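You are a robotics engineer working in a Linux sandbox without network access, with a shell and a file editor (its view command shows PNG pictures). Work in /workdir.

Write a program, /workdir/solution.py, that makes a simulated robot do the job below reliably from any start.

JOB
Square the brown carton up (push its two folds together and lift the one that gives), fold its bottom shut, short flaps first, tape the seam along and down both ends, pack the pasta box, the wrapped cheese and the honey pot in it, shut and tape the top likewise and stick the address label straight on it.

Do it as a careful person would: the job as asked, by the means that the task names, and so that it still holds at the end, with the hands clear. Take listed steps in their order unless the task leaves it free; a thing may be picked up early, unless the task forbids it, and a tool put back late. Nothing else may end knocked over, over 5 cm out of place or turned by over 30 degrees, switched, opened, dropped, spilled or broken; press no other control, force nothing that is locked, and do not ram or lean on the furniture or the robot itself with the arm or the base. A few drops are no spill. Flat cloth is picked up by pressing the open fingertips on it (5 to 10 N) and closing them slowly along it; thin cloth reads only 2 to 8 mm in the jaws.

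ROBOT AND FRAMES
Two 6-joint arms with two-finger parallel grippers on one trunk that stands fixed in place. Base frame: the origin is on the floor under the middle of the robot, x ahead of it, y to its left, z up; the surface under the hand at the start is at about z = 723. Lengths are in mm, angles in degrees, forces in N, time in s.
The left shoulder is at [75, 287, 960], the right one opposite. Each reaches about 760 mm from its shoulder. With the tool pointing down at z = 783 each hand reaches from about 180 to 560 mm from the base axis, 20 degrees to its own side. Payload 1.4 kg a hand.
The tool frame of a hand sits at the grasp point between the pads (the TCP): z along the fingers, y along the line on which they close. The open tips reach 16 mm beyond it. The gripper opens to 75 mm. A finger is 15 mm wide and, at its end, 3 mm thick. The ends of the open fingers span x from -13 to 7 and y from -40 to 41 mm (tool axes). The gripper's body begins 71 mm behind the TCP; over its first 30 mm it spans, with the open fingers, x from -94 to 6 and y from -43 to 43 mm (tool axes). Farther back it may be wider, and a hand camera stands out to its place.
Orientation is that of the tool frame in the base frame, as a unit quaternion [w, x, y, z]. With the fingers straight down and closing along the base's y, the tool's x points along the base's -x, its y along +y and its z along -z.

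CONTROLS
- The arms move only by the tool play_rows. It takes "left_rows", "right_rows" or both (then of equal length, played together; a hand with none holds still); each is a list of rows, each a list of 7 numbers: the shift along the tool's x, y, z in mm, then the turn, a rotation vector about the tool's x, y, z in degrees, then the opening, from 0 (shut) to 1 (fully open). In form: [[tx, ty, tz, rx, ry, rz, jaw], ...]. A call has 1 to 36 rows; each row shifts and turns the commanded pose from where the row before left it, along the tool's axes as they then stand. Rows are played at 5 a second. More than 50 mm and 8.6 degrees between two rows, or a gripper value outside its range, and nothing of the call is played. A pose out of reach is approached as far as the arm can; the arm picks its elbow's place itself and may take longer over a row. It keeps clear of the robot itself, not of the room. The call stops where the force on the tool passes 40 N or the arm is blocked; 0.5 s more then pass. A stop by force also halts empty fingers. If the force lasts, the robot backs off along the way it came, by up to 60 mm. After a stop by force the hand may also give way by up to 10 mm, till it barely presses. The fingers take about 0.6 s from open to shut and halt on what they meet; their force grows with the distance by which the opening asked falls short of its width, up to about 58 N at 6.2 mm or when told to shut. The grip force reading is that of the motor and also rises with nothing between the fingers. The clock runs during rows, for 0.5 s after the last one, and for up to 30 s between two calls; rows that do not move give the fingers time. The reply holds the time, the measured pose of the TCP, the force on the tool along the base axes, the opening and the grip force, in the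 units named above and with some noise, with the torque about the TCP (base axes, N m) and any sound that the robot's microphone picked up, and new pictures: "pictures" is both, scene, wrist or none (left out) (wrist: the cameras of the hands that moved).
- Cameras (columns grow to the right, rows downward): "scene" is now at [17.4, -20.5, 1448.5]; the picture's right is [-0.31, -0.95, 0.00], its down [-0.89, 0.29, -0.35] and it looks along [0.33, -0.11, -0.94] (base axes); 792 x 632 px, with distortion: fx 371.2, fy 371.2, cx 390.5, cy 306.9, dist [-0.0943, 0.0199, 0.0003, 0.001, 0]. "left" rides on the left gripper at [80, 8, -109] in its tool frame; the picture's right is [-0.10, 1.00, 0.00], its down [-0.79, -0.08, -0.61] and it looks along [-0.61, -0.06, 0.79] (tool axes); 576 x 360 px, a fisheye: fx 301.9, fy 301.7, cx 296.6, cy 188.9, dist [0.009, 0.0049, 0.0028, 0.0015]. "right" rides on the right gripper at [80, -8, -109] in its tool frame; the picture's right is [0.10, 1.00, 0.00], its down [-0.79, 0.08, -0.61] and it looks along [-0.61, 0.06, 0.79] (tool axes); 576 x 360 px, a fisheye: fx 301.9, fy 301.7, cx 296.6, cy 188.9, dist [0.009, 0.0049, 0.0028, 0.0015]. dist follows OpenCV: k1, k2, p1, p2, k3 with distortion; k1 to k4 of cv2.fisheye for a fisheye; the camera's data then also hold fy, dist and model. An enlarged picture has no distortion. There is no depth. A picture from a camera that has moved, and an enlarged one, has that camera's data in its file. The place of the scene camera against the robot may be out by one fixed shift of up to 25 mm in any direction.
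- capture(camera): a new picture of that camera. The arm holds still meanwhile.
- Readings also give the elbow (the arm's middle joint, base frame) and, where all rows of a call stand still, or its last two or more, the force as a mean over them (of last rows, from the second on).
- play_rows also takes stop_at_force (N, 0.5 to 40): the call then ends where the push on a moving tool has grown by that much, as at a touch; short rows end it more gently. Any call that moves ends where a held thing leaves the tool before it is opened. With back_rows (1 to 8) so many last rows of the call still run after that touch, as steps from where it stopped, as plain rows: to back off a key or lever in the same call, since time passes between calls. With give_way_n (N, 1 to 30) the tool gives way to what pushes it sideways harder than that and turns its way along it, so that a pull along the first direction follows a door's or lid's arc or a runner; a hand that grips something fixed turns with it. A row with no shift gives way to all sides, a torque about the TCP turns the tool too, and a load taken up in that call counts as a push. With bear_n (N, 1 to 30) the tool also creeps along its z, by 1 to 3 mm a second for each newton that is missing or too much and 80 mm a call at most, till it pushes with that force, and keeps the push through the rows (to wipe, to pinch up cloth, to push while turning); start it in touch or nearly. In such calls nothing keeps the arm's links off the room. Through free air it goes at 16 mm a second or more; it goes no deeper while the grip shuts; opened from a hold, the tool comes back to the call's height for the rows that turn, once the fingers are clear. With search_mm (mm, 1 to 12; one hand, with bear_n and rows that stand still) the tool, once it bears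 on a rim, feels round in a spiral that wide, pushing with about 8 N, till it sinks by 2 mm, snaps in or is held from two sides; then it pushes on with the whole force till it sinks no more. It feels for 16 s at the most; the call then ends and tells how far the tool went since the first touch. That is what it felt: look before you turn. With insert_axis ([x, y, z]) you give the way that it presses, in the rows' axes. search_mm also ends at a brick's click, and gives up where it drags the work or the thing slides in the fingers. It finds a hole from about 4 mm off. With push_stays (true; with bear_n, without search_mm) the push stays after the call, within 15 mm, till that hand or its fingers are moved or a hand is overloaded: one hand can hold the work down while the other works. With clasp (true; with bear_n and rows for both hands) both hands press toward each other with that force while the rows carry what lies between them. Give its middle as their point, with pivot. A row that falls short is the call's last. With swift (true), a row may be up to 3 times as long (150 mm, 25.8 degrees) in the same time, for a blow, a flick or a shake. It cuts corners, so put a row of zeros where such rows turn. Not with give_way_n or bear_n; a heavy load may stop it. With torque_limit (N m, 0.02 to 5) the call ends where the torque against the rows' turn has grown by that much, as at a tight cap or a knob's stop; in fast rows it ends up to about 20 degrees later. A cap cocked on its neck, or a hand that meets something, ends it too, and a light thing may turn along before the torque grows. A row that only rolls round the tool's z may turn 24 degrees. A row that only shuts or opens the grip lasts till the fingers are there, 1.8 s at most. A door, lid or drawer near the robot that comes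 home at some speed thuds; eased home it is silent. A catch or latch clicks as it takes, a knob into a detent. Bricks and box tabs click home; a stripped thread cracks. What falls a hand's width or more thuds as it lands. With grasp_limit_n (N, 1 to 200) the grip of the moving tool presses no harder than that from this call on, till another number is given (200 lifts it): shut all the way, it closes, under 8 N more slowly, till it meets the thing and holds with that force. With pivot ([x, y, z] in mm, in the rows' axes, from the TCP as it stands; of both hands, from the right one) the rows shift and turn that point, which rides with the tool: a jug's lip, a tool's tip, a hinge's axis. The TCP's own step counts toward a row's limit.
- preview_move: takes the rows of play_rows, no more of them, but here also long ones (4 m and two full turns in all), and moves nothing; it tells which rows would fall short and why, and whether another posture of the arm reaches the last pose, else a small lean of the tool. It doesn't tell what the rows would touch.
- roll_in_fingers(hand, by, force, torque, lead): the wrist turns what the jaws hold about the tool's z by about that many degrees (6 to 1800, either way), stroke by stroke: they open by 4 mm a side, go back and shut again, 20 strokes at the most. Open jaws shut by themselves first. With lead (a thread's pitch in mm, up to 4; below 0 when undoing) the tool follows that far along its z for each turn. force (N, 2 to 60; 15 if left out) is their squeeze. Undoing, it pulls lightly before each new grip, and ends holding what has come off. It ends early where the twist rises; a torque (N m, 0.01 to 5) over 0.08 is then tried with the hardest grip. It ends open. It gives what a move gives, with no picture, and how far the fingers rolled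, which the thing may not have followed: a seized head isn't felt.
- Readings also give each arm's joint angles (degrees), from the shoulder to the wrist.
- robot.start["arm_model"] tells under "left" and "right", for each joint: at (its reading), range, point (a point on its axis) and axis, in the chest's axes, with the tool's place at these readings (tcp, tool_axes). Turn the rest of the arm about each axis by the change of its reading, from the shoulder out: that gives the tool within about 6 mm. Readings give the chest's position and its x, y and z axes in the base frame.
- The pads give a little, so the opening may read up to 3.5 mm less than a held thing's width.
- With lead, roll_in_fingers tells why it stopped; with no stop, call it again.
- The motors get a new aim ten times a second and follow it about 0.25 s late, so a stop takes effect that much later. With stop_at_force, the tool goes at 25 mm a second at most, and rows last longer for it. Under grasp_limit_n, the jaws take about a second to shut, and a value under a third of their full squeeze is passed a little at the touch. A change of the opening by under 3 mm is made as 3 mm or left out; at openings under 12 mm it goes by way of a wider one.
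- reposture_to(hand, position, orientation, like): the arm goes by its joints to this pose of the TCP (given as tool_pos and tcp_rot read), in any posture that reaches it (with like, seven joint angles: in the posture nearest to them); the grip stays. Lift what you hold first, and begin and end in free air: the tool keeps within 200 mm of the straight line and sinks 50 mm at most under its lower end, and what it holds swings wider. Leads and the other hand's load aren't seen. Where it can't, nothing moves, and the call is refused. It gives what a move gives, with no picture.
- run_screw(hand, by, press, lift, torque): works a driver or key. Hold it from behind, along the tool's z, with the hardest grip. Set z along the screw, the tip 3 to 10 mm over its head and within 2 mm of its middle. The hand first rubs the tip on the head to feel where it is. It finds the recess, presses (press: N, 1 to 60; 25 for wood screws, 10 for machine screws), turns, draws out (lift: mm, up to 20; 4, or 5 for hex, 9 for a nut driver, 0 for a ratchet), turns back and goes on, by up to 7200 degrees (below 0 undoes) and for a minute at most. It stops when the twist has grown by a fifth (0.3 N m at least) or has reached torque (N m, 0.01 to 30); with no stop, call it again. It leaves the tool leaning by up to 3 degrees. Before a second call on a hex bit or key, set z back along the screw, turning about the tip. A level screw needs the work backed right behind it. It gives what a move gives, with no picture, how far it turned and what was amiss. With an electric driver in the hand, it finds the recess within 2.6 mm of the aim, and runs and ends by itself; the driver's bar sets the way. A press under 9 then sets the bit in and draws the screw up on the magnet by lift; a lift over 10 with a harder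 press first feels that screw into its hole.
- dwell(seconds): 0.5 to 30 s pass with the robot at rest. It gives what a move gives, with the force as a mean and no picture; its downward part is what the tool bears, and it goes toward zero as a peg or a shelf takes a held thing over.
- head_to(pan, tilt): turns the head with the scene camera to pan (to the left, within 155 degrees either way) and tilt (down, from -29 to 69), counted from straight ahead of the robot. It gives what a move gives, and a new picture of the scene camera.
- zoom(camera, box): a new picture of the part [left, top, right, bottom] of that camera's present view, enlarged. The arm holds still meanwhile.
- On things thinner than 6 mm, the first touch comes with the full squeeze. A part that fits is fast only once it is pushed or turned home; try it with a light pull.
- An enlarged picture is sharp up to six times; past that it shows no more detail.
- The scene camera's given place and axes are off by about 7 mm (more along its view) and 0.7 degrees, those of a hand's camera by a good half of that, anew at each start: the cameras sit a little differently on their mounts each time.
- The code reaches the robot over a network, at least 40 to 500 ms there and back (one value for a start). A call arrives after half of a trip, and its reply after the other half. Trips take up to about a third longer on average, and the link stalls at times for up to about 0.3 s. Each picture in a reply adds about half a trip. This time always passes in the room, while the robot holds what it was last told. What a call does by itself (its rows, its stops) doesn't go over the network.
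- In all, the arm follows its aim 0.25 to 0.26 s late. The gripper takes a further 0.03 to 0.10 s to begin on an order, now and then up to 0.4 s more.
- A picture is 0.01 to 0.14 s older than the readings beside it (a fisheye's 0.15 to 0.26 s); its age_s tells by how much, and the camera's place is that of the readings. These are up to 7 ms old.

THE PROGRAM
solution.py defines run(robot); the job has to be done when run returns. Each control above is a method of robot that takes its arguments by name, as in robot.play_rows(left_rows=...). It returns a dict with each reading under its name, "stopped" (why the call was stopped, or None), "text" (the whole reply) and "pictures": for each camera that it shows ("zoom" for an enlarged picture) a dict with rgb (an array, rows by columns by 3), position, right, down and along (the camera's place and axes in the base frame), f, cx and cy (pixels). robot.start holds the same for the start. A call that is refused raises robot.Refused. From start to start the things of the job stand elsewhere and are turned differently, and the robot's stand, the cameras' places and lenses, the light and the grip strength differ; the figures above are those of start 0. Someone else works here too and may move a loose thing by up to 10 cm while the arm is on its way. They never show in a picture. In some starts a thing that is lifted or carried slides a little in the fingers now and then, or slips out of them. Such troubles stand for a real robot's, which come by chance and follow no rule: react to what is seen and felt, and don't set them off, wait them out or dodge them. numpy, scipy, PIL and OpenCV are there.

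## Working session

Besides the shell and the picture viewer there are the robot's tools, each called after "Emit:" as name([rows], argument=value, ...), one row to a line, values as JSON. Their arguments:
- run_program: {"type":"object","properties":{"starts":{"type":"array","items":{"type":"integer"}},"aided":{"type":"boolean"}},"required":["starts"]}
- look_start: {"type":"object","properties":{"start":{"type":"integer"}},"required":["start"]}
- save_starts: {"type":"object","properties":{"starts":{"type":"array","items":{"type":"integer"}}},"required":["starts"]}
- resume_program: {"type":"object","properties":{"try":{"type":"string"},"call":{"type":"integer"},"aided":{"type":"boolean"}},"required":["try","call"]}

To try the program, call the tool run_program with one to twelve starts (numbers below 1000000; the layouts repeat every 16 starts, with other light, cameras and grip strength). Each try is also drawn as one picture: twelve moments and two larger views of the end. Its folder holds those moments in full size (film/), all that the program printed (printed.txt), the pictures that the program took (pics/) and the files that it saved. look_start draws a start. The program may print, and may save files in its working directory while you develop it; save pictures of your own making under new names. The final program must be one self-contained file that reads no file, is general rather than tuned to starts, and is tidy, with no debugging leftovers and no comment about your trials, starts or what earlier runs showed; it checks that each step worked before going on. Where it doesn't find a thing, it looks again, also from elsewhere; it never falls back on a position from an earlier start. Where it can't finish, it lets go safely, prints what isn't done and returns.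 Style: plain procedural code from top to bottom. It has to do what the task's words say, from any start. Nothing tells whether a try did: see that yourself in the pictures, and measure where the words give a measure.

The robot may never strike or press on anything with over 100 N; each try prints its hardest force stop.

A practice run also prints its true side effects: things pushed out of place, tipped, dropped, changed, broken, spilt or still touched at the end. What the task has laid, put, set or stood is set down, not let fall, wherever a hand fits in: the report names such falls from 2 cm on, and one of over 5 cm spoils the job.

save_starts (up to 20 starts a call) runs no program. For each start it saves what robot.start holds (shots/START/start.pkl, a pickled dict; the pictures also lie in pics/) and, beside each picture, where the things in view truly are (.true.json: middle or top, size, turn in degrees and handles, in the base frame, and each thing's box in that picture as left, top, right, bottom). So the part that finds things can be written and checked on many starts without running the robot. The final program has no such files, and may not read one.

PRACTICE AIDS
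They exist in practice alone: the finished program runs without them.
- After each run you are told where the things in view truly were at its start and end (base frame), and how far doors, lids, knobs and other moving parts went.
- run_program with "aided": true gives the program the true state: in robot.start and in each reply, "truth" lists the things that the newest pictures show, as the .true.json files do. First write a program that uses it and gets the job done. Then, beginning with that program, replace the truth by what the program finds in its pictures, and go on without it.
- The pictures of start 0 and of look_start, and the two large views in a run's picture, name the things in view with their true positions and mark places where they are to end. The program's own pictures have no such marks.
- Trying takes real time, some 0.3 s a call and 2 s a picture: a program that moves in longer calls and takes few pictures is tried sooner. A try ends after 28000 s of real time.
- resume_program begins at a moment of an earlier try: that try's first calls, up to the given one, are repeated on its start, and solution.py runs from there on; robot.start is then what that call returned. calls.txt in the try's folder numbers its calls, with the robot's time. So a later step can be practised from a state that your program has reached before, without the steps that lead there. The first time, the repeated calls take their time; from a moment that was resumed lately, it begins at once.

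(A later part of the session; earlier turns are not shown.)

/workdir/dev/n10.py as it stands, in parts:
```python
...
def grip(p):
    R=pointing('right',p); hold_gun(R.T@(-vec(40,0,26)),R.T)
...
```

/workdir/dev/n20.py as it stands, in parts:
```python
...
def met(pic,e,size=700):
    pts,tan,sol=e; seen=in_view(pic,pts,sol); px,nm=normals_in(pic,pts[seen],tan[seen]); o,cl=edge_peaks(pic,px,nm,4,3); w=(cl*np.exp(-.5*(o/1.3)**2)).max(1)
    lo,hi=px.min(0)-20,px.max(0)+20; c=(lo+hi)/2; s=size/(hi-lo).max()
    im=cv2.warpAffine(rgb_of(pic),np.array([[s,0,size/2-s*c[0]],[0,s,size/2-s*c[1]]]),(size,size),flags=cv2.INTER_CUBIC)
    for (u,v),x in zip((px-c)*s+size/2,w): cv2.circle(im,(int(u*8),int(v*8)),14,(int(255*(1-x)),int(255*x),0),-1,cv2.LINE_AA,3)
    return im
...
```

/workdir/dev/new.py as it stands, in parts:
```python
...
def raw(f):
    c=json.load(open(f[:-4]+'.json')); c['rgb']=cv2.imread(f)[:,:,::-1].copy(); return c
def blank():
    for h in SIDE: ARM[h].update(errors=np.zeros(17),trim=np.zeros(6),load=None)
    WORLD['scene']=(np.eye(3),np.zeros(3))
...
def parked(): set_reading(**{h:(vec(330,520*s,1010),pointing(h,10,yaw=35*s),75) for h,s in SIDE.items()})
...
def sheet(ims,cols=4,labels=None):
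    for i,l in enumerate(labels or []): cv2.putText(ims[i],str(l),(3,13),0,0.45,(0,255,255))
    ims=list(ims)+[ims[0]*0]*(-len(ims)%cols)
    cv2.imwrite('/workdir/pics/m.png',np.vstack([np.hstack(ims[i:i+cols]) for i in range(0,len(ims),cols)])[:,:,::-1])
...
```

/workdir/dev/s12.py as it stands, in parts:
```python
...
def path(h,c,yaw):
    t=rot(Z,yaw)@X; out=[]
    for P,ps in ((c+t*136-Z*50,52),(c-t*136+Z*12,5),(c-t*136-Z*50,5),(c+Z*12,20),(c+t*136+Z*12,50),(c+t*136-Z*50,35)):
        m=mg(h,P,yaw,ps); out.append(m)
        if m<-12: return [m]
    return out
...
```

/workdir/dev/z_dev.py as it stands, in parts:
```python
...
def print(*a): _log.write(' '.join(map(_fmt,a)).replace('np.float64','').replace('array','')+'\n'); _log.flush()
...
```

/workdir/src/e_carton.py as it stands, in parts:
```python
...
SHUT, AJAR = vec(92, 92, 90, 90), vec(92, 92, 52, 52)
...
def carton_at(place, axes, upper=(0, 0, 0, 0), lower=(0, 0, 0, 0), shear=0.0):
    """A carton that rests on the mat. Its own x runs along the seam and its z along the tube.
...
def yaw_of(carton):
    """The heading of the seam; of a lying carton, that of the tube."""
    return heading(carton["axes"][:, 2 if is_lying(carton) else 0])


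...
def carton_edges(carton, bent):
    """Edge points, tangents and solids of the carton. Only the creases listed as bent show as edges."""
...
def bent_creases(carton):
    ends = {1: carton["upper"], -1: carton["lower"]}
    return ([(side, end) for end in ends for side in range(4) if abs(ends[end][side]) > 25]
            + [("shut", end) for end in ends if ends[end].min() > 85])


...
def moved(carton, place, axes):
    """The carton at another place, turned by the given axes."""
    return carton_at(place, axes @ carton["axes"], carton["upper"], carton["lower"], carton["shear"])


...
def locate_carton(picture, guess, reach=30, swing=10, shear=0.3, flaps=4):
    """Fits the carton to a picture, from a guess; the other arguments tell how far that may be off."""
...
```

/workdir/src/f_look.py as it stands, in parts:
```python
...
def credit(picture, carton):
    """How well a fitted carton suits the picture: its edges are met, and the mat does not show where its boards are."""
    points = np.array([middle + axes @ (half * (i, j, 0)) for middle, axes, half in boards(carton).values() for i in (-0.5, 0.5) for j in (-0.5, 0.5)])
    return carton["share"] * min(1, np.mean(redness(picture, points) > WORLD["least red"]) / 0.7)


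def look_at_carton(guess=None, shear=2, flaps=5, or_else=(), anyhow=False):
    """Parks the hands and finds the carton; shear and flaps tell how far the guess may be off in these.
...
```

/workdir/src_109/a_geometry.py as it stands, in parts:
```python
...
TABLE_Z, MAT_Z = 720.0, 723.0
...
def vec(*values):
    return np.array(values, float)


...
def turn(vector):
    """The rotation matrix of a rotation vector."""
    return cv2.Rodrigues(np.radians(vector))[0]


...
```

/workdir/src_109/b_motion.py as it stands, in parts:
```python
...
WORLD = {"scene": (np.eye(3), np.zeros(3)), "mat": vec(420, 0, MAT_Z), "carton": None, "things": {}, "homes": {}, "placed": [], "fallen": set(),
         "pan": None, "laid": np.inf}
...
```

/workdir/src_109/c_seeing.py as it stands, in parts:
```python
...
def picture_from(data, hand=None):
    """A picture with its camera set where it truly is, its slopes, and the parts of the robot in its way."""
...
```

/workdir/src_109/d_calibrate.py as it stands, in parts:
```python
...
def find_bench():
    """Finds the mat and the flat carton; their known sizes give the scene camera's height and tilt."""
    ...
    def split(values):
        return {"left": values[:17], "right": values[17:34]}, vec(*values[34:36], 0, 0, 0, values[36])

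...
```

View /workdir/runs/111_start95/film.png

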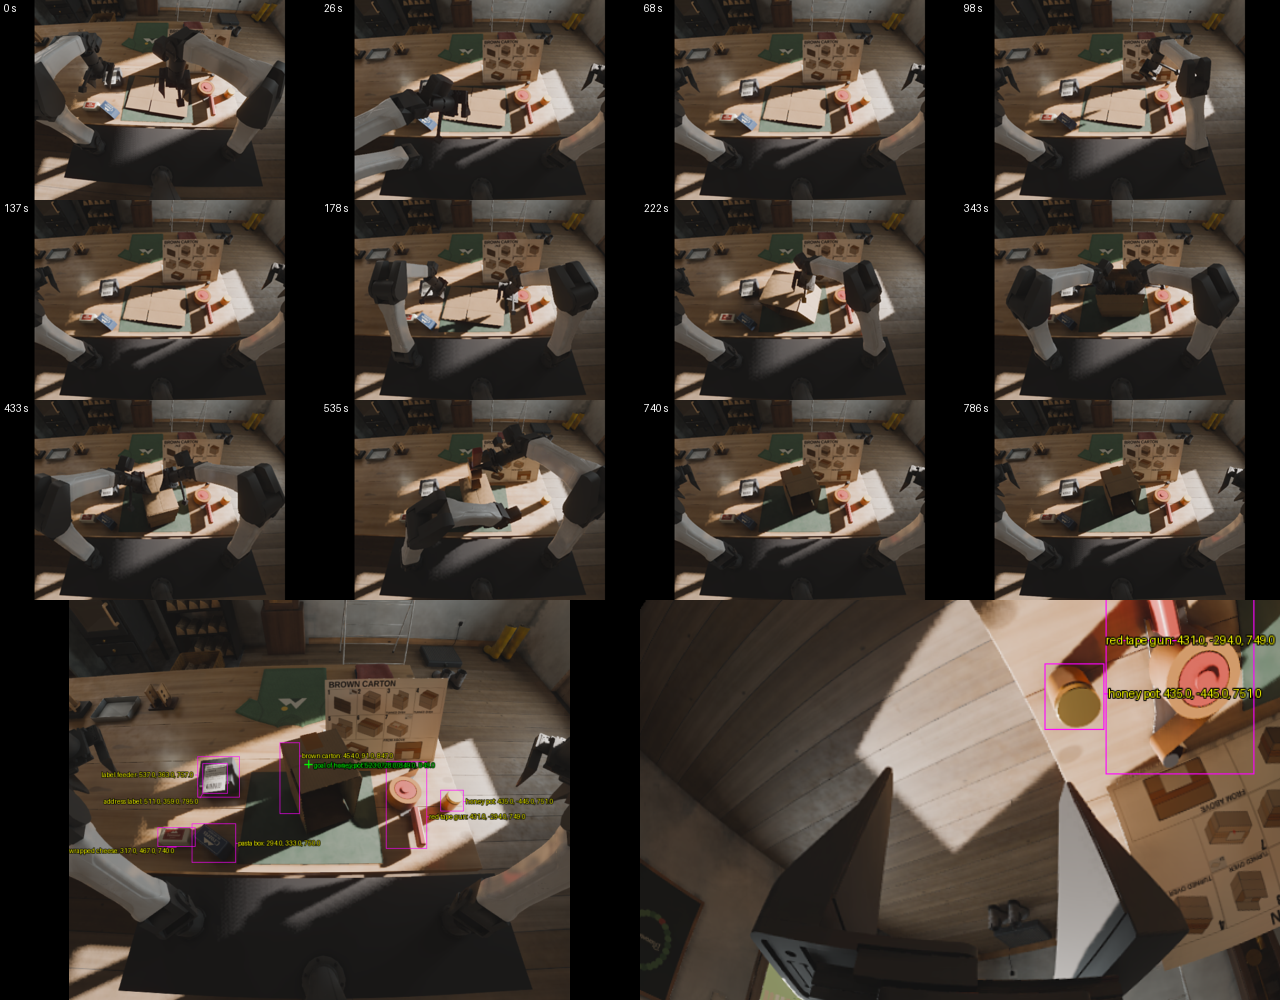

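```bash
cd /workdir && cut -c1-170 runs/111_start95/calls.txt | tail -50; ls runs/111_start95/pics | tail -40
```

```text
225 589.5 s play_rows
226 591.2 s play_rows
227 593.8 s play_rows
228 595.3 s play_rows
229 597.2 s play_rows
230 602.0 s play_rows
231 610.4 s play_rows
232 612.5 s play_rows
233 615.4 s play_rows
234 616.9 s play_rows
235 618.4 s play_rows
236 619.7 s play_rows
237 622.3 s play_rows
238 625.0 s play_rows
239 627.9 s play_rows
240 628.1 s zoom
241 631.2 s zoom
242 635.6 s play_rows
243 639.9 s play_rows
244 640.1 s zoom
245 643.9 s play_rows
246 645.4 s play_rows
247 647.7 s play_rows
248 654.4 s play_rows
249 660.2 s play_rows
250 662.7 s play_rows
251 665.5 s play_rows
252 669.0 s play_rows
253 672.8 s play_rows
254 673.0 s zoom
255 676.0 s zoom
256 701.8 s zoom
257 704.7 s play_rows
258 706.4 s play_rows
259 706.7 s zoom
260 708.4 s zoom
261 735.1 s zoom
262 738.2 s play_rows
263 740.0 s play_rows
264 740.2 s zoom
265 744.3 s play_rows
266 746.0 s play_rows
267 746.2 s zoom
268 748.1 s zoom
269 774.6 s zoom
270 777.7 s play_rows
271 779.4 s play_rows
272 779.6 s zoom
273 783.7 s play_rows
274 785.4 s play_rows
209_zoom.json
209_zoom.png
214_zoom.json
214_zoom.png
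218_right.json
218_right.png
242_zoom.json
242_zoom.png
251_right.json
251_right.png
252_zoom.json
252_zoom.png
281_zoom.json
281_zoom.png
282_zoom.json
282_zoom.png
285_zoom.json
285_zoom.png
296_zoom.json
296_zoom.png
297_zoom.json
297_zoom.png
298_zoom.json
298_zoom.png
302_zoom.json
302_zoom.png
303_zoom.json
303_zoom.png
304_zoom.json
304_zoom.png
308_zoom.json
308_zoom.png
311_zoom.json
311_zoom.png
312_zoom.json
312_zoom.png
313_zoom.json
313_zoom.png
317_zoom.json
317_zoom.png
```

```bash
cd /workdir && cat dev/new.py | head -80; cat dev/m.py; cat dev/n70.py; python3 dev/m.py 111_start95 "pics/2[89]*_zoom.png" 3 500
```

```text
"offline: loads the new sources"
import glob,json,pickle,sys,time,os
for _f in sorted(glob.glob('/workdir/src/[a-y]_*.py')): exec(compile(open(_f).read(),_f,'exec'))
np.set_printoptions(precision=1,suppress=True,linewidth=220)
def raw(f):
    c=json.load(open(f[:-4]+'.json')); c['rgb']=cv2.imread(f)[:,:,::-1].copy(); return c
def blank():
    for h in SIDE: ARM[h].update(errors=np.zeros(17),trim=np.zeros(6),load=None)
    WORLD['scene']=(np.eye(3),np.zeros(3))
def set_reading(**poses):
    r=LINK['reading']=LINK['reading'] or {}
    for h,(p,R,g) in poses.items():
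        x,y,z,w=Rotation.from_matrix(R).as_quat(); r.update({h+'_tool_pos':list(p),h+'_tcp_rot':[w,x,y,z],h+'_finger_gap':g})
def parked(): set_reading(**{h:(vec(330,520*s,1010),pointing(h,10,yaw=35*s),75) for h,s in SIDE.items()})
def rgb_of(pic): return (255*(np.clip(np.exp(pic['light'])-12,0,255)/255)**0.7).astype(np.uint8)
def overlay(pic,pts,solids=(),size=400,pad=30,mark=True):
    seen=in_view(pic,pts,solids); uv=project(pic,pts); ok=uv[seen] if seen.sum()>3 else uv; lo,hi=ok.min(0)-pad,ok.max(0)+pad; c=(lo+hi)/2; s=size/(hi-lo).max()
    im=cv2.warpAffine(rgb_of(pic),np.array([[s,0,size/2-s*c[0]],[0,s,size/2-s*c[1]]]),(size,size),flags=cv2.INTER_AREA)
    for u,v in (uv[seen]-c)*s+size/2:
        if mark: cv2.circle(im,(int(u*8),int(v*8)),8,(255,255,0),-1,cv2.LINE_AA,3)
    return im
def sheet(ims,cols=4,labels=None):
    for i,l in enumerate(labels or []): cv2.putText(ims[i],str(l),(3,13),0,0.45,(0,255,255))
    ims=list(ims)+[ims[0]*0]*(-len(ims)%cols)
    cv2.imwrite('/workdir/pics/m.png',np.vstack([np.hstack(ims[i:i+cols]) for i in range(0,len(ims),cols)])[:,:,::-1])
MATS={0:(360,-115),1:(410,-65),2:(510,35),3:(510,85),4:(410,-65),5:(410,-15),6:(410,-15),7:(410,-15),8:(510,35),9:(510,85),10:(460,-15),11:(410,85),12:(510,-15),13:(460,-15),14:(410,-15),15:(410,35)}
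def layout(st): return pickle.load(open(f'/workdir/runs/06{4+st//8}_start{st}/D.pkl','rb'))['truth']
def true_flat(TR):
    g=lambda k:vec(*TR[k]['pivot']); yaw=heading(g('back top flap')+g('back bottom flap')-g('left top flap')-g('left bottom flap'))+90; v=turn(Z*yaw)@Y
    C=((g('back top flap')+g('back bottom flap'))/2+vec(*TR['back wall']['centre']))/2+v*80; D=((g('left top flap')+g('left bottom flap'))/2+vec(*TR['left wall']['centre']))/2-v*120
    return vec(*((C+D)/2)[:2],MAT_Z),yaw
blank()
NAMES={'pasta box':'pasta box','wrapped cheese':'wrapped cheese','honey pot':'honey pot','tape gun':'red tape gun','label':'address label'}
def true_things(TR):
    o={}
    for n,t in NAMES.items():
        e=TR[t]; P=vec(*(e['handles'][0] if 'gun' in n else e['centre'])[:2],720); yaw=e['yaw']+(90 if n=='label' else 0); A=turn(Z*yaw)
        o[n]=dict(place=P,axes=A,yaw=yaw,solids=placed(n,P,A)[2],share=0.8,colour=0.8,count=99)
    return o
#!/usr/bin/env python3
"m.py try pattern [cols] [width]: montage into /workdir/pics/m.png"
import sys,glob,os
from PIL import Image,ImageDraw
d=sorted(glob.glob(f'/workdir/runs/{sys.argv[1]}'))+sorted(glob.glob(f'/workdir/runs/{sys.argv[1]}*')); d=d[0]
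fs=[f for p in sys.argv[2].split(',') for f in sorted(glob.glob(d+'/'+p))]
cols=int(sys.argv[3]) if len(sys.argv)>3 else 3; w=int(sys.argv[4]) if len(sys.argv)>4 else 500
if not fs: Image.new('RGB',(20,20)).save('/workdir/pics/m.png'); print('none'); sys.exit()
ims=[Image.open(f).convert('RGB') for f in fs]; ims=[i.resize((w,int(i.height*w/i.width)),Image.LANCZOS) for i in ims]
g=float(os.environ.get('G',0.75)); ims=[i.point(lambda v:int(255*(v/255)**g)) for i in ims]
rows=[ims[i:i+cols] for i in range(0,len(ims),cols)]; H=sum(max(i.height for i in r) for r in rows)
o=Image.new('RGB',(cols*w,H)); y=0; k=0
for r in rows:
    for j,i in enumerate(r):
        o.paste(i,(j*w,y)); ImageDraw.Draw(o).text((j*w+3,y+3),os.path.basename(fs[k])[:-4],fill=(255,255,0)); k+=1
    y+=max(i.height for i in r)
o.save('/workdir/pics/m.png'); print(len(fs),o.size)
exec(open('/workdir/dev/n20.py').read().split("if __name__")[0])
# on-end cartons: refit with the present model
import re
for f in sorted(glob.glob('/workdir/runs/10[479]*/d*_carton.pkl')):
    d=pickle.load(open(f,'rb')); g=d['guess']
    if not (is_lying(g) and is_shut(g)): continue
    d=load(f); WORLD['laid']=-122
    a=locate_carton(d['picture'],g,30,10,d['shear'],d['flaps']); b=locate_carton(d['picture'],g,120,25,d['shear'],d['flaps']); c=b if b['share']>a['share']+0.04 else a
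    print(f[14:],d['found']['middle'].round(),'%.2f'%d['found']['share'],'->',c['middle'].round(),'%.2f'%c['share'],'diff',(c['middle']-d['found']['middle']).round(),'err',(c['middle']-tc(d)[0]).round(),flush=True)
6 (1500, 796)
```

```bash
cd /workdir && cat src/c_seeing.py
```

```text
# ---------------------------------------------------------------- pictures

def picture_from(data, hand=None):
    """A picture with its camera set where it truly is, its slopes, and the parts of the robot in its way."""
    eye, axes = vec(*data["position"]), np.column_stack([data["right"], data["down"], data["along"]])
    light = np.log(cv2.GaussianBlur(data["rgb"].astype(np.float32), (0, 0), 1.1) + 12)
    channels = np.dstack([light.mean(2), 2.5 * (light[..., 0] - light[..., 1]), 2 * (light[..., 1] - light[..., 2])])
    balls = {h: body_balls(h, read_joints(h), read_gap(h), loaded=False) for h in SIDE}
    picture = {"light": light, "slopes": [cv2.Sobel(channels, cv2.CV_32F, 1 - k, k, scale=1 / 8) for k in (0, 1)],
               "size": vec(*light.shape[1::-1]), "focal": vec(data["f"], data.get("fy", data["f"])),
               "centre": vec(data["cx"], data["cy"]), "dist": data.get("dist"), "fisheye": data.get("model") == "fisheye"}
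    if hand is None:
        picture.update(eye=WORLD["scene"][0] @ eye + WORLD["scene"][1], axes=WORLD["scene"][0] @ axes)
    else:
        place, tool = read_pose(hand)
        picture.update(hand=hand, joints=read_joints(hand), mount=(tool.T @ (eye - place), tool.T @ axes))
        picture["eye"], picture["axes"] = hand_camera(picture, ARM[hand]["errors"])
        balls[hand] = balls[hand][3:]
    return {**picture, "robot": np.vstack(list(balls.values()))}


def hand_camera(picture, errors):
    """Place and axes of a hand's camera; the last six errors are those of its mount."""
    place, tool = true_pose(picture["hand"], picture["joints"], errors)
    return place + tool @ (picture["mount"][0] + errors[11:14]), tool @ turn(errors[14:17]) @ picture["mount"][1]


def project(picture, points):
    seen = (points - picture["eye"]) @ picture["axes"]
    flat, k = seen[..., :2], picture["dist"]
    if picture["fisheye"]:
        radius = norm(flat)[..., None] + 1e-9
        angle = np.arctan2(radius, seen[..., 2:])
        flat = flat / radius * angle * np.polyval([*k[::-1], 1], angle ** 2)
    else:
        flat = flat / np.maximum(seen[..., 2:], 1)
        if k is not None and len(k):
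            flat = flat * np.polyval([k[1], k[0], 1], (flat ** 2).sum(-1, keepdims=True))
    return picture["centre"] + picture["focal"] * flat


def scene_picture(place, half):
    """An enlarged picture from the scene camera that reaches `half` mm to either side of a place."""
    whole = WORLD["view"]
    reach = np.minimum(half * whole["focal"][0] / ((place - whole["eye"]) @ whole["axes"][:, 2]), whole["size"] / 2 - 1)
    middle = np.clip(project(whole, place), reach, whole["size"] - reach)
    box = [int(v) for v in (*(middle - reach), *(middle + reach))]
    return picture_from(call("zoom", camera="scene", box=box)["pictures"]["zoom"])


def hand_picture(hand):
    return picture_from(call("capture", camera=hand)["pictures"][hand], hand)


def in_view(picture, points, solids):
    """Which points are in the picture, and behind neither the solids nor the robot."""
    pixels, rays = project(picture, points), points - picture["eye"]
    seen = (pixels > 3).all(1) & (pixels < picture["size"] - 4).all(1) & (rays @ picture["axes"][:, 2] > 10)
    for middle, axes, half in solids:
        start, step, half = (picture["eye"] - middle) @ axes, rays @ axes + 1e-9, np.maximum(half - 0.8, 0.05)
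        a, b = (-half - start) / step, (half - start) / step
        enter, leave = np.minimum(a, b).max(1), np.maximum(a, b).min(1)
        seen &= (enter >= leave) | (enter > 1 - 2 / norm(rays)) | (leave < 0)
    to_balls, length = picture["robot"][:, :3] - picture["eye"], norm(rays)[:, None]
    along = rays / length @ to_balls.T
    nearest = np.clip(along, 0, length)
    return seen & ((to_balls ** 2).sum(1) - 2 * nearest * along + nearest ** 2 > (picture["robot"][:, 3] + 3) ** 2).all(1)


def normals_in(picture, points, tangents):
    """The pixels of edge points, and the edges' normals there."""
    pixels = project(picture, points)
    run = project(picture, points + tangents) - pixels
    return pixels, run[:, ::-1] * (1, -1) / (norm(run)[:, None] + 1e-9)


def clearness(slope):
    slope = np.maximum(slope, 0)
    return slope ** 2 / (slope ** 2 + 0.02 ** 2)


def edge_peaks(picture, pixels, normals, reach, count):
    """Offsets (px) and clearness of the clearest edges along the normals through the pixels."""
    steps, tangents = np.arange(-reach - 1, reach + 2), normals[:, ::-1] * (-1, 1)
    spots = pixels[:, None] + normals[:, None] * steps[:, None]
    gx, gy = (np.mean([cv2.remap(slope, (spots + side * tangents[:, None]).astype(np.float32), None, cv2.INTER_LINEAR)
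                       for side in (-3, 0, 3)], 0) for slope in picture["slopes"])
    across, along = (norm(gx * d[:, 0, None, None] + gy * d[:, 1, None, None]) for d in (normals, tangents))
    before, here, after = across[:, :-2], across[:, 1:-1], across[:, 2:]
    height = np.where((here > before) & (here >= after), here - 1.5 * along[:, 1:-1], 0)
    offset = np.clip(steps[1:-1] + 0.5 * (before - after) / np.minimum(before - 2 * here + after, -1e-9), -reach, reach)
    best = np.argsort(-height, 1)[:, :count]
    return np.take_along_axis(offset, best, 1), clearness(np.take_along_axis(height, best, 1))


def fit(picture, model, guess, spread, tries=150):
    """Finds the values, within about `spread` of the guess, that lay a model's edges on those in the picture.

    model(values) gives edge points, their tangents and the solids that may hide them. The result holds
    the values, their covariance, the count of points in view and the share of these that met an edge.
    """
    dice, eye = np.random.default_rng(0), np.eye(len(guess))
    found = np.zeros(len(guess))
    for stage, (widest, starts) in enumerate(((70, tries), (25, tries // 2), (6, 8), (4, 8))):
        values = guess + found * spread
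        points, tangents, solids = model(values)
        seen = in_view(picture, points, solids)
        if seen.sum() < 8:
            return {"values": values, "covariance": np.diag(spread ** 2), "count": 0, "share": 0.0}
        pixels, normals = normals_in(picture, points[seen], tangents[seen])
        gain = np.column_stack([((project(picture, model(values + 0.01 * spread * e)[0][seen]) - pixels) * normals).sum(1)
                                for e in eye]) / 0.01
        reach = int(np.clip(2.2 * np.percentile(norm(gain), 75), 4, widest))
        offsets, clear = edge_peaks(picture, pixels, normals, reach, 7 if stage < 2 else 3)
        squares = (gain[:, :, None] * gain[:, None, :]).reshape(len(gain), -1)
        trials = dice.normal(size=(starts, len(guess)))
        trials *= (1, dice.random(trials.shape) < 0.3, 0.05, 0.03)[stage]
        trials[0] = 0
        for blur in ((7, 7, 5, 5, 3.5, 3.5, 2.5, 2.5, 1.8, 1.8), (4, 3, 2.5, 2.5, 1.8, 1.8), (2.5, 1.8, 1.3, 1.3, 1.3))[min(stage, 2)]:
            weights = clear * np.exp(-0.5 * ((offsets - (trials @ gain.T)[..., None]) / blur) ** 2)
            targets, weights = offsets[np.arange(len(gain)), weights.argmax(2)], weights.max(2)
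            best = (weights.sum(1) - ((trials + found) ** 2).sum(1)).argmax()
            firmness = (weights @ squares).reshape(-1, *eye.shape) / blur ** 2 + 2 * eye
            trials = np.linalg.solve(firmness, ((weights * targets) @ gain / blur ** 2 - 2 * found)[..., None])[..., 0]
        found = found + trials[best]
    return {"values": guess + found * spread, "covariance": np.linalg.inv(firmness[best]) * np.outer(spread, spread),
            "count": int(seen.sum()), "share": float(weights[best].mean())}


def edge_maps(picture, slack):
    """For eight directions, how clear an edge runs that way within `slack` pixels of each pixel."""
    gx, gy = picture["slopes"]
    xx, xy, yy = (cv2.blur((a * b).sum(2), (3, 3)) for a, b in ((gx, gx), (gx, gy), (gy, gy)))
    maps = []
    for angle in np.arange(8) * 22.5:
        across = np.maximum(xx * cos(angle) ** 2 + xy * sin(2 * angle) + yy * sin(angle) ** 2, 0)
        clear = clearness(np.sqrt(across) - 2.5 * np.sqrt(np.maximum(xx + yy - across, 0))).astype(np.float32)
        maps.append(cv2.GaussianBlur(cv2.dilate(clear, np.ones((slack + 1,) * 2)), (0, 0), 0.4 * slack + 0.3))
    return np.array(maps)


def direction_of(normals):
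    return np.round(heading(normals.T) / 22.5).astype(int) % 8


def pixel_values(picture, layers, layer, points):
    """The values of the given layers at the points' pixels; NaN outside the picture."""
    pixels = project(picture, points) + 0.5
    inside = ((pixels > 0) & (pixels < picture["size"])).all(-1)
    pixels = (pixels * inside[..., None]).astype(int)
    return np.where(inside, layers[layer, pixels[..., 1], pixels[..., 0]], np.nan)


def mean_seen(values, unseen):
    return np.nan_to_num(values, nan=unseen).mean(-1)


def colour_contrast(picture, colour, inside, outside):
    """How far, from 0 to 1, the points inside have more of a colour than those outside."""
    layer = (picture["light"] @ colour)[None]
    more = pixel_values(picture, layer, 0, inside) - pixel_values(picture, layer, 0, outside)
    return mean_seen(np.clip(more, -0.5, 1), 0)


def redness(picture, points):
    return pixel_values(picture, (picture["light"] @ (X - Y))[None], 0, points)


def search(picture, model, middle, reach, yaws, step, paint=None, count=4):
    """The places and turns, within `reach` of the middle, at which a model suits the picture best.

    model(x, y, yaw) gives edges as for fit, and paint(x, y, yaw) what colour_contrast takes.
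    """
    xs, ys = (np.arange(-(r // step), r // step + 1) * step for r in np.broadcast_to(reach, 2))
    shifts = np.array([(x, y, 0) for x in xs for y in ys], float)[:, None]
    maps = edge_maps(picture, int(step * picture["focal"][0] / norm(vec(*middle[:2], MAT_Z) - picture["eye"])) + 1)
    scores = []
    for yaw in yaws:
        points, tangents, solids = model(*middle[:2], yaw)
        seen = in_view({**picture, "robot": picture["robot"][:0], "centre": picture["centre"] + 5e3,
                        "size": picture["size"] + 1e4}, points, solids)
        points, tangents = points[seen], tangents[seen]
        direction = direction_of(normals_in(picture, points, tangents)[1])
        scores.append(mean_seen(pixel_values(picture, maps, direction, points + shifts), 0.1))
        if paint:
            colour, inside, outside = paint(*middle[:2], yaw)
            scores[-1] += 0.4 * colour_contrast(picture, colour, inside + shifts, outside + shifts)
    scores, spots = np.array(scores), []
    for _ in range(count):
        k, i = np.unravel_index(scores.argmax(), scores.shape)
        spots.append(vec(*(middle[:2] + shifts[i, 0, :2]), yaws[k]))
        scores[np.ix_(np.abs(np.array(yaws) - yaws[k]) < 12, norm(shifts[:, 0] - shifts[i, 0]) < 3.5 * step)] = -9
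    return spots


# ---------------------------------------------------------------- shapes

def lines(ends, spacing=9):
    """Points and tangents spread along lines."""
    points, tangents = [], []
    for a, b in np.array(ends, float):
        count = max(1, round(norm(b - a) / spacing))
        points += [a + (b - a) * (k + 0.5) / count for k in range(count)]
        tangents += [unit(b - a)] * count
    return np.array(points), np.array(tangents)


def rectangle(a, b, z, x=0):
    corners = [(x - a, -b, z), (x + a, -b, z), (x + a, b, z), (x - a, b, z)]
    return list(zip(corners, corners[1:] + corners[:1]))


def circle(x, y, z, radius, count=24):
    corners = [(x + radius * cos(a), y + radius * sin(a), z) for a in np.arange(count) * 360 / count]
    return list(zip(corners, corners[1:] + corners[:1]))


def post(x, y, low, high, radius):
    """Solids that together come close to an upright cylinder."""
    return [(vec(x, y, (low + high) / 2), turn(Z * a), vec(0.96 * radius, 0.28 * radius, (high - low) / 2)) for a in range(0, 180, 30)]


def cuboid(a, b, height):
    return rectangle(a, b, 0) + rectangle(a, b, height) + [((x, y, 0), (x, y, height)) for x in (-a, a) for y in (-b, b)]


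def shape(edges, solids, colour, inside, outside, spacing=9):
    return {"edges": lines(edges, spacing), "solids": solids, "colour": vec(*colour),
            "inside": np.array(inside, float), "outside": np.array(outside, float)}


def ring(a, b, z, x=0, y=0):
    """Twelve points round a rectangle."""
    return [(x + a * i, y + b * j, z) for i in (-1, -0.33, 0.33, 1) for j in (-1, -0.33, 0.33, 1) if max(abs(i), abs(j)) == 1]


def flat_carton_edges():
    edges = [((-50, -202, 10), (50, -202, 10)), ((-50, 202, 5), (50, 202, 5))]
    for s in (-1, 1):
        edges += [((s * 133.3, -197, 13), (s * 133.3, 37, 13)), ((s * 129.3, 44, 12), (s * 129.3, 198, 7.5)),
                  ((s * 53, -198, 13), (s * 130, -198, 13)), ((s * 50, 199, 7), (s * 126, 199, 7)),
                  ((s * 55, 37, 13), (s * 130, 37, 13)), ((s * 52, 43, 12), (s * 126, 43, 12))]
    return edges


ROLL, ROLLER, ROLLER_RADIUS = vec(129, 27, 29), vec(235, -34, 29), 12.0
SHAPES = {
    "mat": shape(rectangle(175, 225, 0), [], (-4, 4, 0), ring(165, 215, 0), ring(185, 235, 0), 10),
    "flat carton": shape(flat_carton_edges(), [block((-137, -208, -2), (137, 208, 5))], (4, -4, 0),
                         ring(120, 190, 12), ring(145, 215, 0), 10),
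    "pasta box": shape(cuboid(55, 26, 60), [block((-55, -26, 0), (55, 26, 60))], (-1.3, 0, 1.3),
                       ring(44, 17, 60), ring(85, 65, 30), 6),
    "wrapped cheese": shape(rectangle(33, 18, 40) + rectangle(48.5, 23.5, 38.5), [block((-47, -22, 0), (47, 22, 38))],
                            (1.7, -1.7, 0), ring(24, 13, 40), ring(42, 21.5, 40), 6),
    "honey pot": shape(circle(0, 0, 63, 25) + circle(0, 0, 53, 25) + circle(0, 0, 2, 25), post(0, 0, 0, 63, 25),
                       (1, 1, -2), ring(13, 13, 63)[::2] + ring(13, 13, 25)[::2], ring(55, 55, 30), 6),
    "tape gun": shape(circle(*ROLL[:2], 56, 37.5) + circle(*ROLL[:2], 56, 54) + circle(*ROLL[:2], 59, 14.5, 10)
                      + circle(*ROLLER[:2], 56, ROLLER_RADIUS, 10)
                      + [((-58, y, z), (60, y, z)) for y, z in ((-10, 43), (9.3, 15))],
                      [block((-61, -9, 16), (65, 9, 42)), block((200, -44, 3), (246, -5, 54))] + post(*ROLL[:2], 0, 55, 54),
                      (2.5, -2.5, 0), ring(19, 19, 55, *ROLL[:2])[::2] + ring(50, 4, 44)[::2],
                      ring(50, 50, 55, *ROLL[:2])[::2] + ring(70, 45, 29)[::2]),
    "label": shape(rectangle(57, 38, 75) + rectangle(59, 60, 74, 26)[:3],
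                   [block((-33, -60, 0), (85, 60, 73)), block((-57, -38, 72), (-30, 38, 74))], (0.4, 0.4, 0.4), ring(36, 34, 75, 17), ring(45, 50, 75, 27), 7),
    "stuck label": shape(rectangle(57, 38, 0), [], (0, 0, 1.8), ring(52, 34, 0), ring(66, 43, 0), 6),
}


def placed(name, place, axes):
    """The edge points, tangents and solids of a thing at a pose."""
    points, tangents = SHAPES[name]["edges"]
    solids = [(place + axes @ middle, axes @ own, half) for middle, own, half in SHAPES[name]["solids"]]
    return place + points @ axes.T, tangents @ axes.T, solids


def painted(name, place, axes):
    return SHAPES[name]["colour"], *(place + SHAPES[name][part] @ axes.T for part in ("inside", "outside"))


def likeness(thing):
    return thing["share"] * min(1, thing["count"] / 30) + 0.5 * thing["colour"]


def locate(picture, name, middle, reach, yaws, step=5, floor=TABLE_Z, behind=()):
    """Looks for a thing that stands near the middle; gives its place, its turn and how well it fits."""
    def pose(x, y, yaw):
        return vec(x, y, floor), turn(Z * yaw)

    def model(*values):
        points, tangents, solids = placed(name, *pose(*values))
        return points, tangents, solids + list(behind)

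    found = []
    for spot in search(picture, lambda *v: placed(name, *pose(*v)), middle, reach, yaws, step, lambda *v: painted(name, *pose(*v))):
        result = fit(picture, lambda v: model(*v), spot, vec(step, step, 4 if len(yaws) > 1 else 0.5), 40)
        place, axes = pose(*result["values"])
        found.append({"place": place, "axes": axes, "yaw": result["values"][2], "solids": placed(name, place, axes)[2],
                      "share": result["share"], "count": result["count"],
                      "colour": float(colour_contrast(picture, *painted(name, place, axes)))})
    return max(found, key=likeness)
```

View /workdir/pics/m.png

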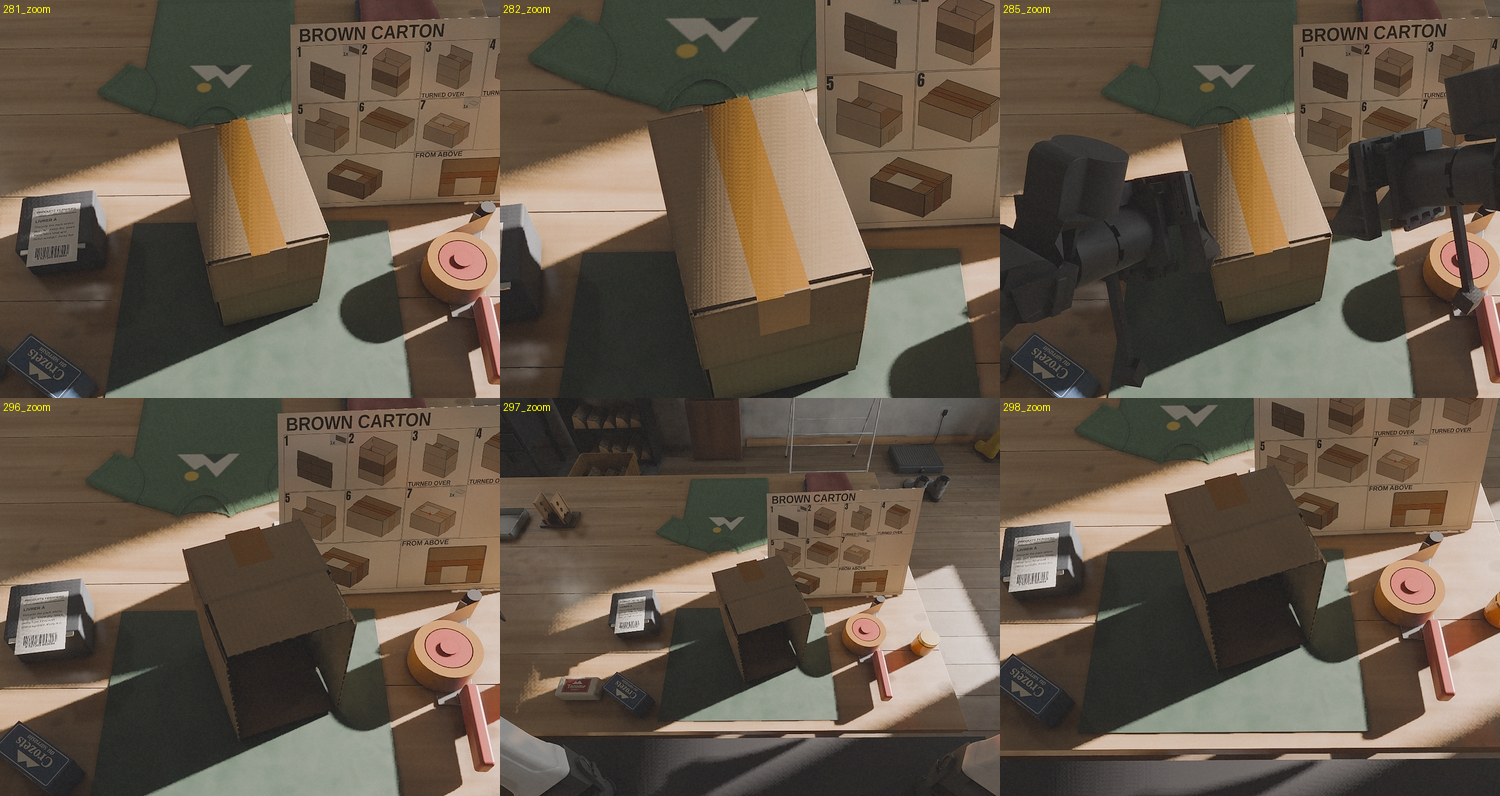

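```bash
cd /workdir && cat src/d_calibrate.py | sed -n 1,146p; cat dev/n20.py
```

```text
# ---------------------------------------------------------------- bringing cameras and arms to agree

# Expected size and spread of an arm's errors: joints, root shift, root tilt, camera shift, camera turn.
USUAL_ERRORS = vec(0, 0.7, 0, 0, 0, 0, 0, 0, -4, 0, -0.9, 0, 0, 0, 0, 0, 0)
ERROR_SPREAD = vec(1.2, 1.2, 1.5, 3, 3, 3, 7, 7, 7, 0.7, 0.7, 3.5, 3.5, 3.5, 0.4, 0.4, 0.4)
# Pitch, roll, spin and height of the fingertips for the pictures that an arm is measured by.
MEASURING_POSES = ((15, 0, 0, 900), (25, 30, -20, 960), (15, 50, 10, 930), (20, 45, -50, 880), (12, 25, -90, 930),
                   (0, 10, -60, 860), (30, 10, -70, 900), (0, -15, 0, 850), (-5, 20, 30, 890), (35, 0, 20, 850))


def bench_edges(mat, flat):
    """Edges of the mat and of the flat carton on it; each is given by x, y and yaw."""
    a, b = (placed(name, vec(x, y, MAT_Z), turn(Z * yaw)) for name, (x, y, yaw) in (("mat", mat), ("flat carton", flat)))
    return np.vstack([a[0], b[0]]), np.vstack([a[1], b[1]]), b[2]


def jolted(edges, about, values):
    """Edges shifted by the first three values and turned about a place by the other three."""
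    points, tangents, solids = edges
    axes = turn(values[3:])
    origin = about + values[:3] - axes @ about
    return origin + points @ axes.T, tangents @ axes.T, [(origin + axes @ m, axes @ a, half) for m, a, half in solids]


def shift_scene(about, values):
    axes, (old_axes, old_shift) = turn(values[3:]), WORLD["scene"]
    WORLD["scene"] = axes @ old_axes, about + values[:3] + axes @ (old_shift - about)


def find_bench():
    """Finds the mat and the flat carton; their known sizes give the scene camera's height and tilt."""
    for half in (480, 650):
        picture = scene_picture(vec(430, 0, MAT_Z), half)
        flat = locate(picture, "flat carton", vec(430, 0), half / 2.4, np.arange(-45, 46, 3), 7, MAT_Z)
        mat = locate(picture, "mat", vec(430, 0), half / 2.4, np.arange(-6, 7, 2), 7, MAT_Z, flat["solids"])
        about = mat["place"]
        picture = scene_picture((about + flat["place"]) / 2, 330)
        guess = vec(*about[:2], mat["yaw"], *flat["place"][:2], flat["yaw"], 0, 0, 0)
        result = fit(picture, lambda v: jolted(bench_edges(v[:3], v[3:6]), about, vec(0, 0, *v[6:], 0)),
                     guess, vec(4, 4, 0.7, 4, 4, 0.7, 12, 0.7, 0.7), 400)
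        if result["share"] > 0.55:
            values = result["values"]
            card, green = (np.nanmedian(redness(picture, part)) for part in painted("flat carton", flat["place"], flat["axes"])[1:])
            WORLD["least red"] = green + 0.3 * (card - green)
            #D print('  red', '%.2f %.2f' % (card, green))
            shift_scene(about, -vec(0, 0, *values[6:], 0))
            return values[:3], values[3:6]
    raise Trouble("the mat with the flat carton is not to be seen")


def measuring_pose(hand, camera, edges, pitch, roll, spin, height):
    """Of the safe places for a hand held thus, the one from which its camera sees most of the edges."""
    room, best, most = room_for(hand, JAW_SPAN), None, 40
    for x in range(260, 561, 50):
        for y in range(-40, 321, 60):
            point = way(vec(x, y * SIDE[hand], height), pointing(hand, pitch, roll, spin), JAW_SPAN)
            q = joints_at(hand, point)
            if room(q) > 30:
                eye, axes = hand_camera({**camera, "joints": q}, ARM[hand]["errors"])
                view = {**camera, "eye": eye, "axes": axes, "robot": body_balls(hand, q, JAW_SPAN)[3:]}
                worth = (in_view(view, edges[0], edges[2]) * np.minimum(1, 300 / norm(edges[0] - eye)) ** 2).sum()
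                if worth > most:
                    best, most = point, worth
    return best


def sight(picture, errors, edges, spread, tries):
    """Where the edges seem to lie in a hand's picture, as a jolt about its fingertips."""
    eye, axes = hand_camera(picture, errors)
    place, tool = true_pose(picture["hand"], picture["joints"], errors)
    about = place + tool @ TIP
    steep = (eye[2] - MAT_Z) / norm(edges[0] - eye) > 0.3
    near = edges[0][steep], edges[1][steep], edges[2]
    view = {**picture, "eye": eye, "axes": axes, "robot": carried(hand_balls(picture["hand"], JAW_SPAN)[3:], place, tool)}
    result = fit(view, lambda v: jolted(near, about, v), np.zeros(6), spread, tries)
    noise = 2 * result["covariance"] + np.diag([0.6 ** 2] * 3 + [0.15 ** 2] * 3)
    return {**result, "picture": picture, "eye": eye, "axes": axes, "about": about, "weigh": np.linalg.inv(np.linalg.cholesky(noise))}


def solve_errors(pictures, edges, middle):
    """Both arms' errors, and the jolt that takes the scene camera's frame to theirs; then the share of pictures that agree."""
    usual = np.r_[USUAL_ERRORS, USUAL_ERRORS, 0, 0, 0]
    spread = np.r_[ERROR_SPREAD, ERROR_SPREAD, 25, 25, 0.7]

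    def split(values):
        return {"left": values[:17], "right": values[17:34]}, vec(*values[34:36], 0, 0, 0, values[36])

    def misses(values, sights, base):
        errors, jolt = split(values)
        more = jolt - base
        for seen in sights:
            eye, axes = hand_camera(seen["picture"], errors[seen["picture"]["hand"]])
            back = seen["axes"] @ axes.T
            about = middle + jolt[:3] + turn(more[3:]) @ (seen["about"] - middle - base[:3])
            yield seen["weigh"] @ (np.r_[seen["eye"] + back @ (about - eye) - seen["about"],
                                         turn_of(back @ turn(more[3:]))] - seen["values"])

    def residuals(values, sights, base):
        softened = [miss / (1 + miss @ miss / 20) ** 0.4 for miss in misses(values, sights, base)]
        return np.concatenate([(values - usual) / spread] + softened)

    values = usual
    for leeway, tries in ((vec(17, 17, 8, 2.5, 2.5, 2.5), 500), (vec(4, 4, 3, 1, 1, 1), 100)):
        errors, base = split(values)
        sights = [sight(p, errors[p["hand"]], jolted(edges, middle, base), leeway, tries) for p in pictures]
        sights = [seen for seen in sights if seen["share"] > 0.5 and seen["count"] > 50]
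        values = least_squares(residuals, values, x_scale=spread, max_nfev=25, args=(sights, base)).x
    agreeing = [seen["picture"]["hand"] for seen, miss in zip(sights, misses(values, sights, base)) if norm(miss) < 6]
    return *split(values), min(agreeing.count(hand) for hand in SIDE)


def measure_arms():
    """Measures both arms against the mat and the flat carton, with the cameras on the hands; tells whether all agrees."""
    mat, flat = find_bench()
    WORLD["mat"], edges, pictures = vec(*mat[:2], MAT_Z), bench_edges(mat, flat), []
    for hand in SIDE:
        camera = hand_picture(hand)
        for pose in MEASURING_POSES:
            point = measuring_pose(hand, camera, edges, *pose)
            if point:
                travel(hand, point, rest=1.2)
                pictures.append(hand_picture(hand))
        park(hand)
    WORLD["flat"] = look_at_flat({"place": vec(*flat[:2], MAT_Z), "yaw": flat[2]})
    if norm(WORLD["flat"]["place"][:2] - flat[:2]) > 5:
        return False
    errors, jolt, agreeing = solve_errors(pictures, edges, WORLD["mat"])
    #D print('  cal', len(pictures), agreeing, WORLD['mat'] + jolt[:3], jolt[5], '\n  ', errors['left'], '\n  ', errors['right'])
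    if agreeing < 5:
        return False
    shift_scene(WORLD["mat"], jolt)
    WORLD["mat"], WORLD["pan"] = WORLD["mat"] + jolt[:3], None
    WORLD["flat"]["place"] += jolt[:3]
    for hand in SIDE:
        q = joints_at(hand, aim(hand))
        ARM[hand]["errors"] = errors[hand]
        ARM[hand]["aim"] = way_at(hand, q, JAW_SPAN)
    return True


def calibrate():
    park()
    turn_head(0)
    if not any(measure_arms() for _ in range(3)):
        raise Trouble("the hands' pictures do not agree")
    turn_head(0)
exec(open('/workdir/dev/new.py').read())
def load(f):
    d=pickle.load(open(f,'rb')); run=os.path.dirname(f)
    # the zoom that belongs to it: same focal length and centre
    for z in sorted(glob.glob(run+'/pics/*zoom.png')):
        c=json.load(open(z[:-4]+'.json'))
        if abs(c['f']-d['picture']['focal'][0])<1e-3 and abs(c['cx']-d['picture']['centre'][0])<1e-3 and abs(c['cy']-d['picture']['centre'][1])<1e-3: last=z
    parked(); p=picture_from(raw(last)); d['picture']={**p,**d['picture']}; return d
def tc(d):
    TR=d['truth']; P=[vec(*TR[f'{k} {e} flap']['pivot']) for k in('front','back') for e in('bottom','top')]
    return np.mean(P,0),wrapped(heading(vec(*TR['front bottom flap']['axis'])),180)
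def met(pic,e,size=700):
    pts,tan,sol=e; seen=in_view(pic,pts,sol); px,nm=normals_in(pic,pts[seen],tan[seen]); o,cl=edge_peaks(pic,px,nm,4,3); w=(cl*np.exp(-.5*(o/1.3)**2)).max(1)
    lo,hi=px.min(0)-20,px.max(0)+20; c=(lo+hi)/2; s=size/(hi-lo).max()
    im=cv2.warpAffine(rgb_of(pic),np.array([[s,0,size/2-s*c[0]],[0,s,size/2-s*c[1]]]),(size,size),flags=cv2.INTER_CUBIC)
    for (u,v),x in zip((px-c)*s+size/2,w): cv2.circle(im,(int(u*8),int(v*8)),14,(int(255*(1-x)),int(255*x),0),-1,cv2.LINE_AA,3)
    return im
if __name__=='__main__':
    ims=[]
    for f in sys.argv[1:]:
        d=load('/workdir/runs/'+f); c=d['found']; print(f,c['middle'],yaw_of(c),c['share'],tc(d))
        ims.append(met(d['picture'],carton_edges(c,bent_creases(c))))
    sheet(ims,2)
```

```bash
cd /workdir && ls runs/111_start95/pics | head -8 && cat > dev/rp.py <<'E'
"offline: the scene correction of a try from its first pictures"
exec(open('/workdir/dev/n20.py').read().split("if __name__")[0])
def feed(files):
    global scene_picture
    q=list(files)
    def scene_picture(place,half): return picture_from(raw(q.pop(0)))
def bench(run):
    blank(); parked(); zs=sorted(glob.glob(f'/workdir/runs/{run}/pics/*zoom.png'),key=lambda f:int(os.path.basename(f).split('_')[0]))
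    feed(zs); mat,flat=find_bench(); WORLD['mat']=vec(*mat[:2],MAT_Z); return zs
def pic(run,n,kind='zoom'): return picture_from(raw(f'/workdir/runs/{run}/pics/{n:03d}_{kind}.png'))
E
cat > dev/n80.py <<'E'
exec(open('/workdir/dev/rp.py').read())
r='111_start95'; bench(r); print(WORLD['mat'],WORLD['least red'])
WORLD['laid']=-122
p0=pic(r,281); c=locate_carton(p0,carton_at(vec(410,30),turn(Z*16),SHUT),60,15,2,0); print(c['middle'],yaw_of(c),c['share'])
yaw=yaw_of(c); grip=c['middle']-95*c['axes'][:,0]
end=moved(c, vec(510, np.clip(grip[1], -20, 40)), turn(Y * 90) @ turn(-Z * yaw))
p=pic(r,296); ims=[]
for reach,sw in ((30,10),(120,25)):
    a=locate_carton(p,end,reach,sw,2,1); print(a['middle'],yaw_of(a),a['share'],credit(p,a),a['count']); ims.append(met(p,carton_edges(a,bent_creases(a))))
g=moved(end,vec(500,20),turn(Z*19)); a=locate_carton(p,g,40,5,2,1); print(a['middle'],yaw_of(a),a['share'],credit(p,a),a['count']); ims.append(met(p,carton_edges(a,bent_creases(a))))
feed([f'/workdir/runs/{r}/pics/{n}_zoom.png' for n in (296,297,298)]); park=lambda *a:None
a=look_at_carton(end,flaps=1,or_else=[c],anyhow=True); print(a['middle'],yaw_of(a),a['share'],a['axes'],a['upper'],a['lower']); ims.append(met(pic(r,298),carton_edges(a,bent_creases(a))))
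sheet(ims,2)
E
time python3 dev/n80.py
```

```text
000_left.json
000_left.png
000_right.json
000_right.png
000_scene.json
000_scene.png
008_scene.json
008_scene.png
[432.2  19.6 723. ] 0.06043107509613037
[457.6   9.6 854.5] 14.168040370552376 0.4186968572101488
[503.  -12.7 850.1] 9.265518965727043 0.284034469014008 0.284034469014008 160
[502.6  -0.  848.7] 19.684858048645157 0.4978621269321673 0.4978621269321673 170
[502.7  -0.1 848.8] 19.63421874713495 0.4954125649900056 0.4954125649900056 170
[502.6  -0.  848.7] 19.684858048645157 0.4978621269321673 [[ 0.  -0.3  0.9]
 [-0.   0.9  0.3]
 [-1.  -0.   0. ]] [92. 92. 90. 90.] [0. 0. 0. 0.]
real	0m34.730s
user	0m33.759s
sys	0m0.720s
```

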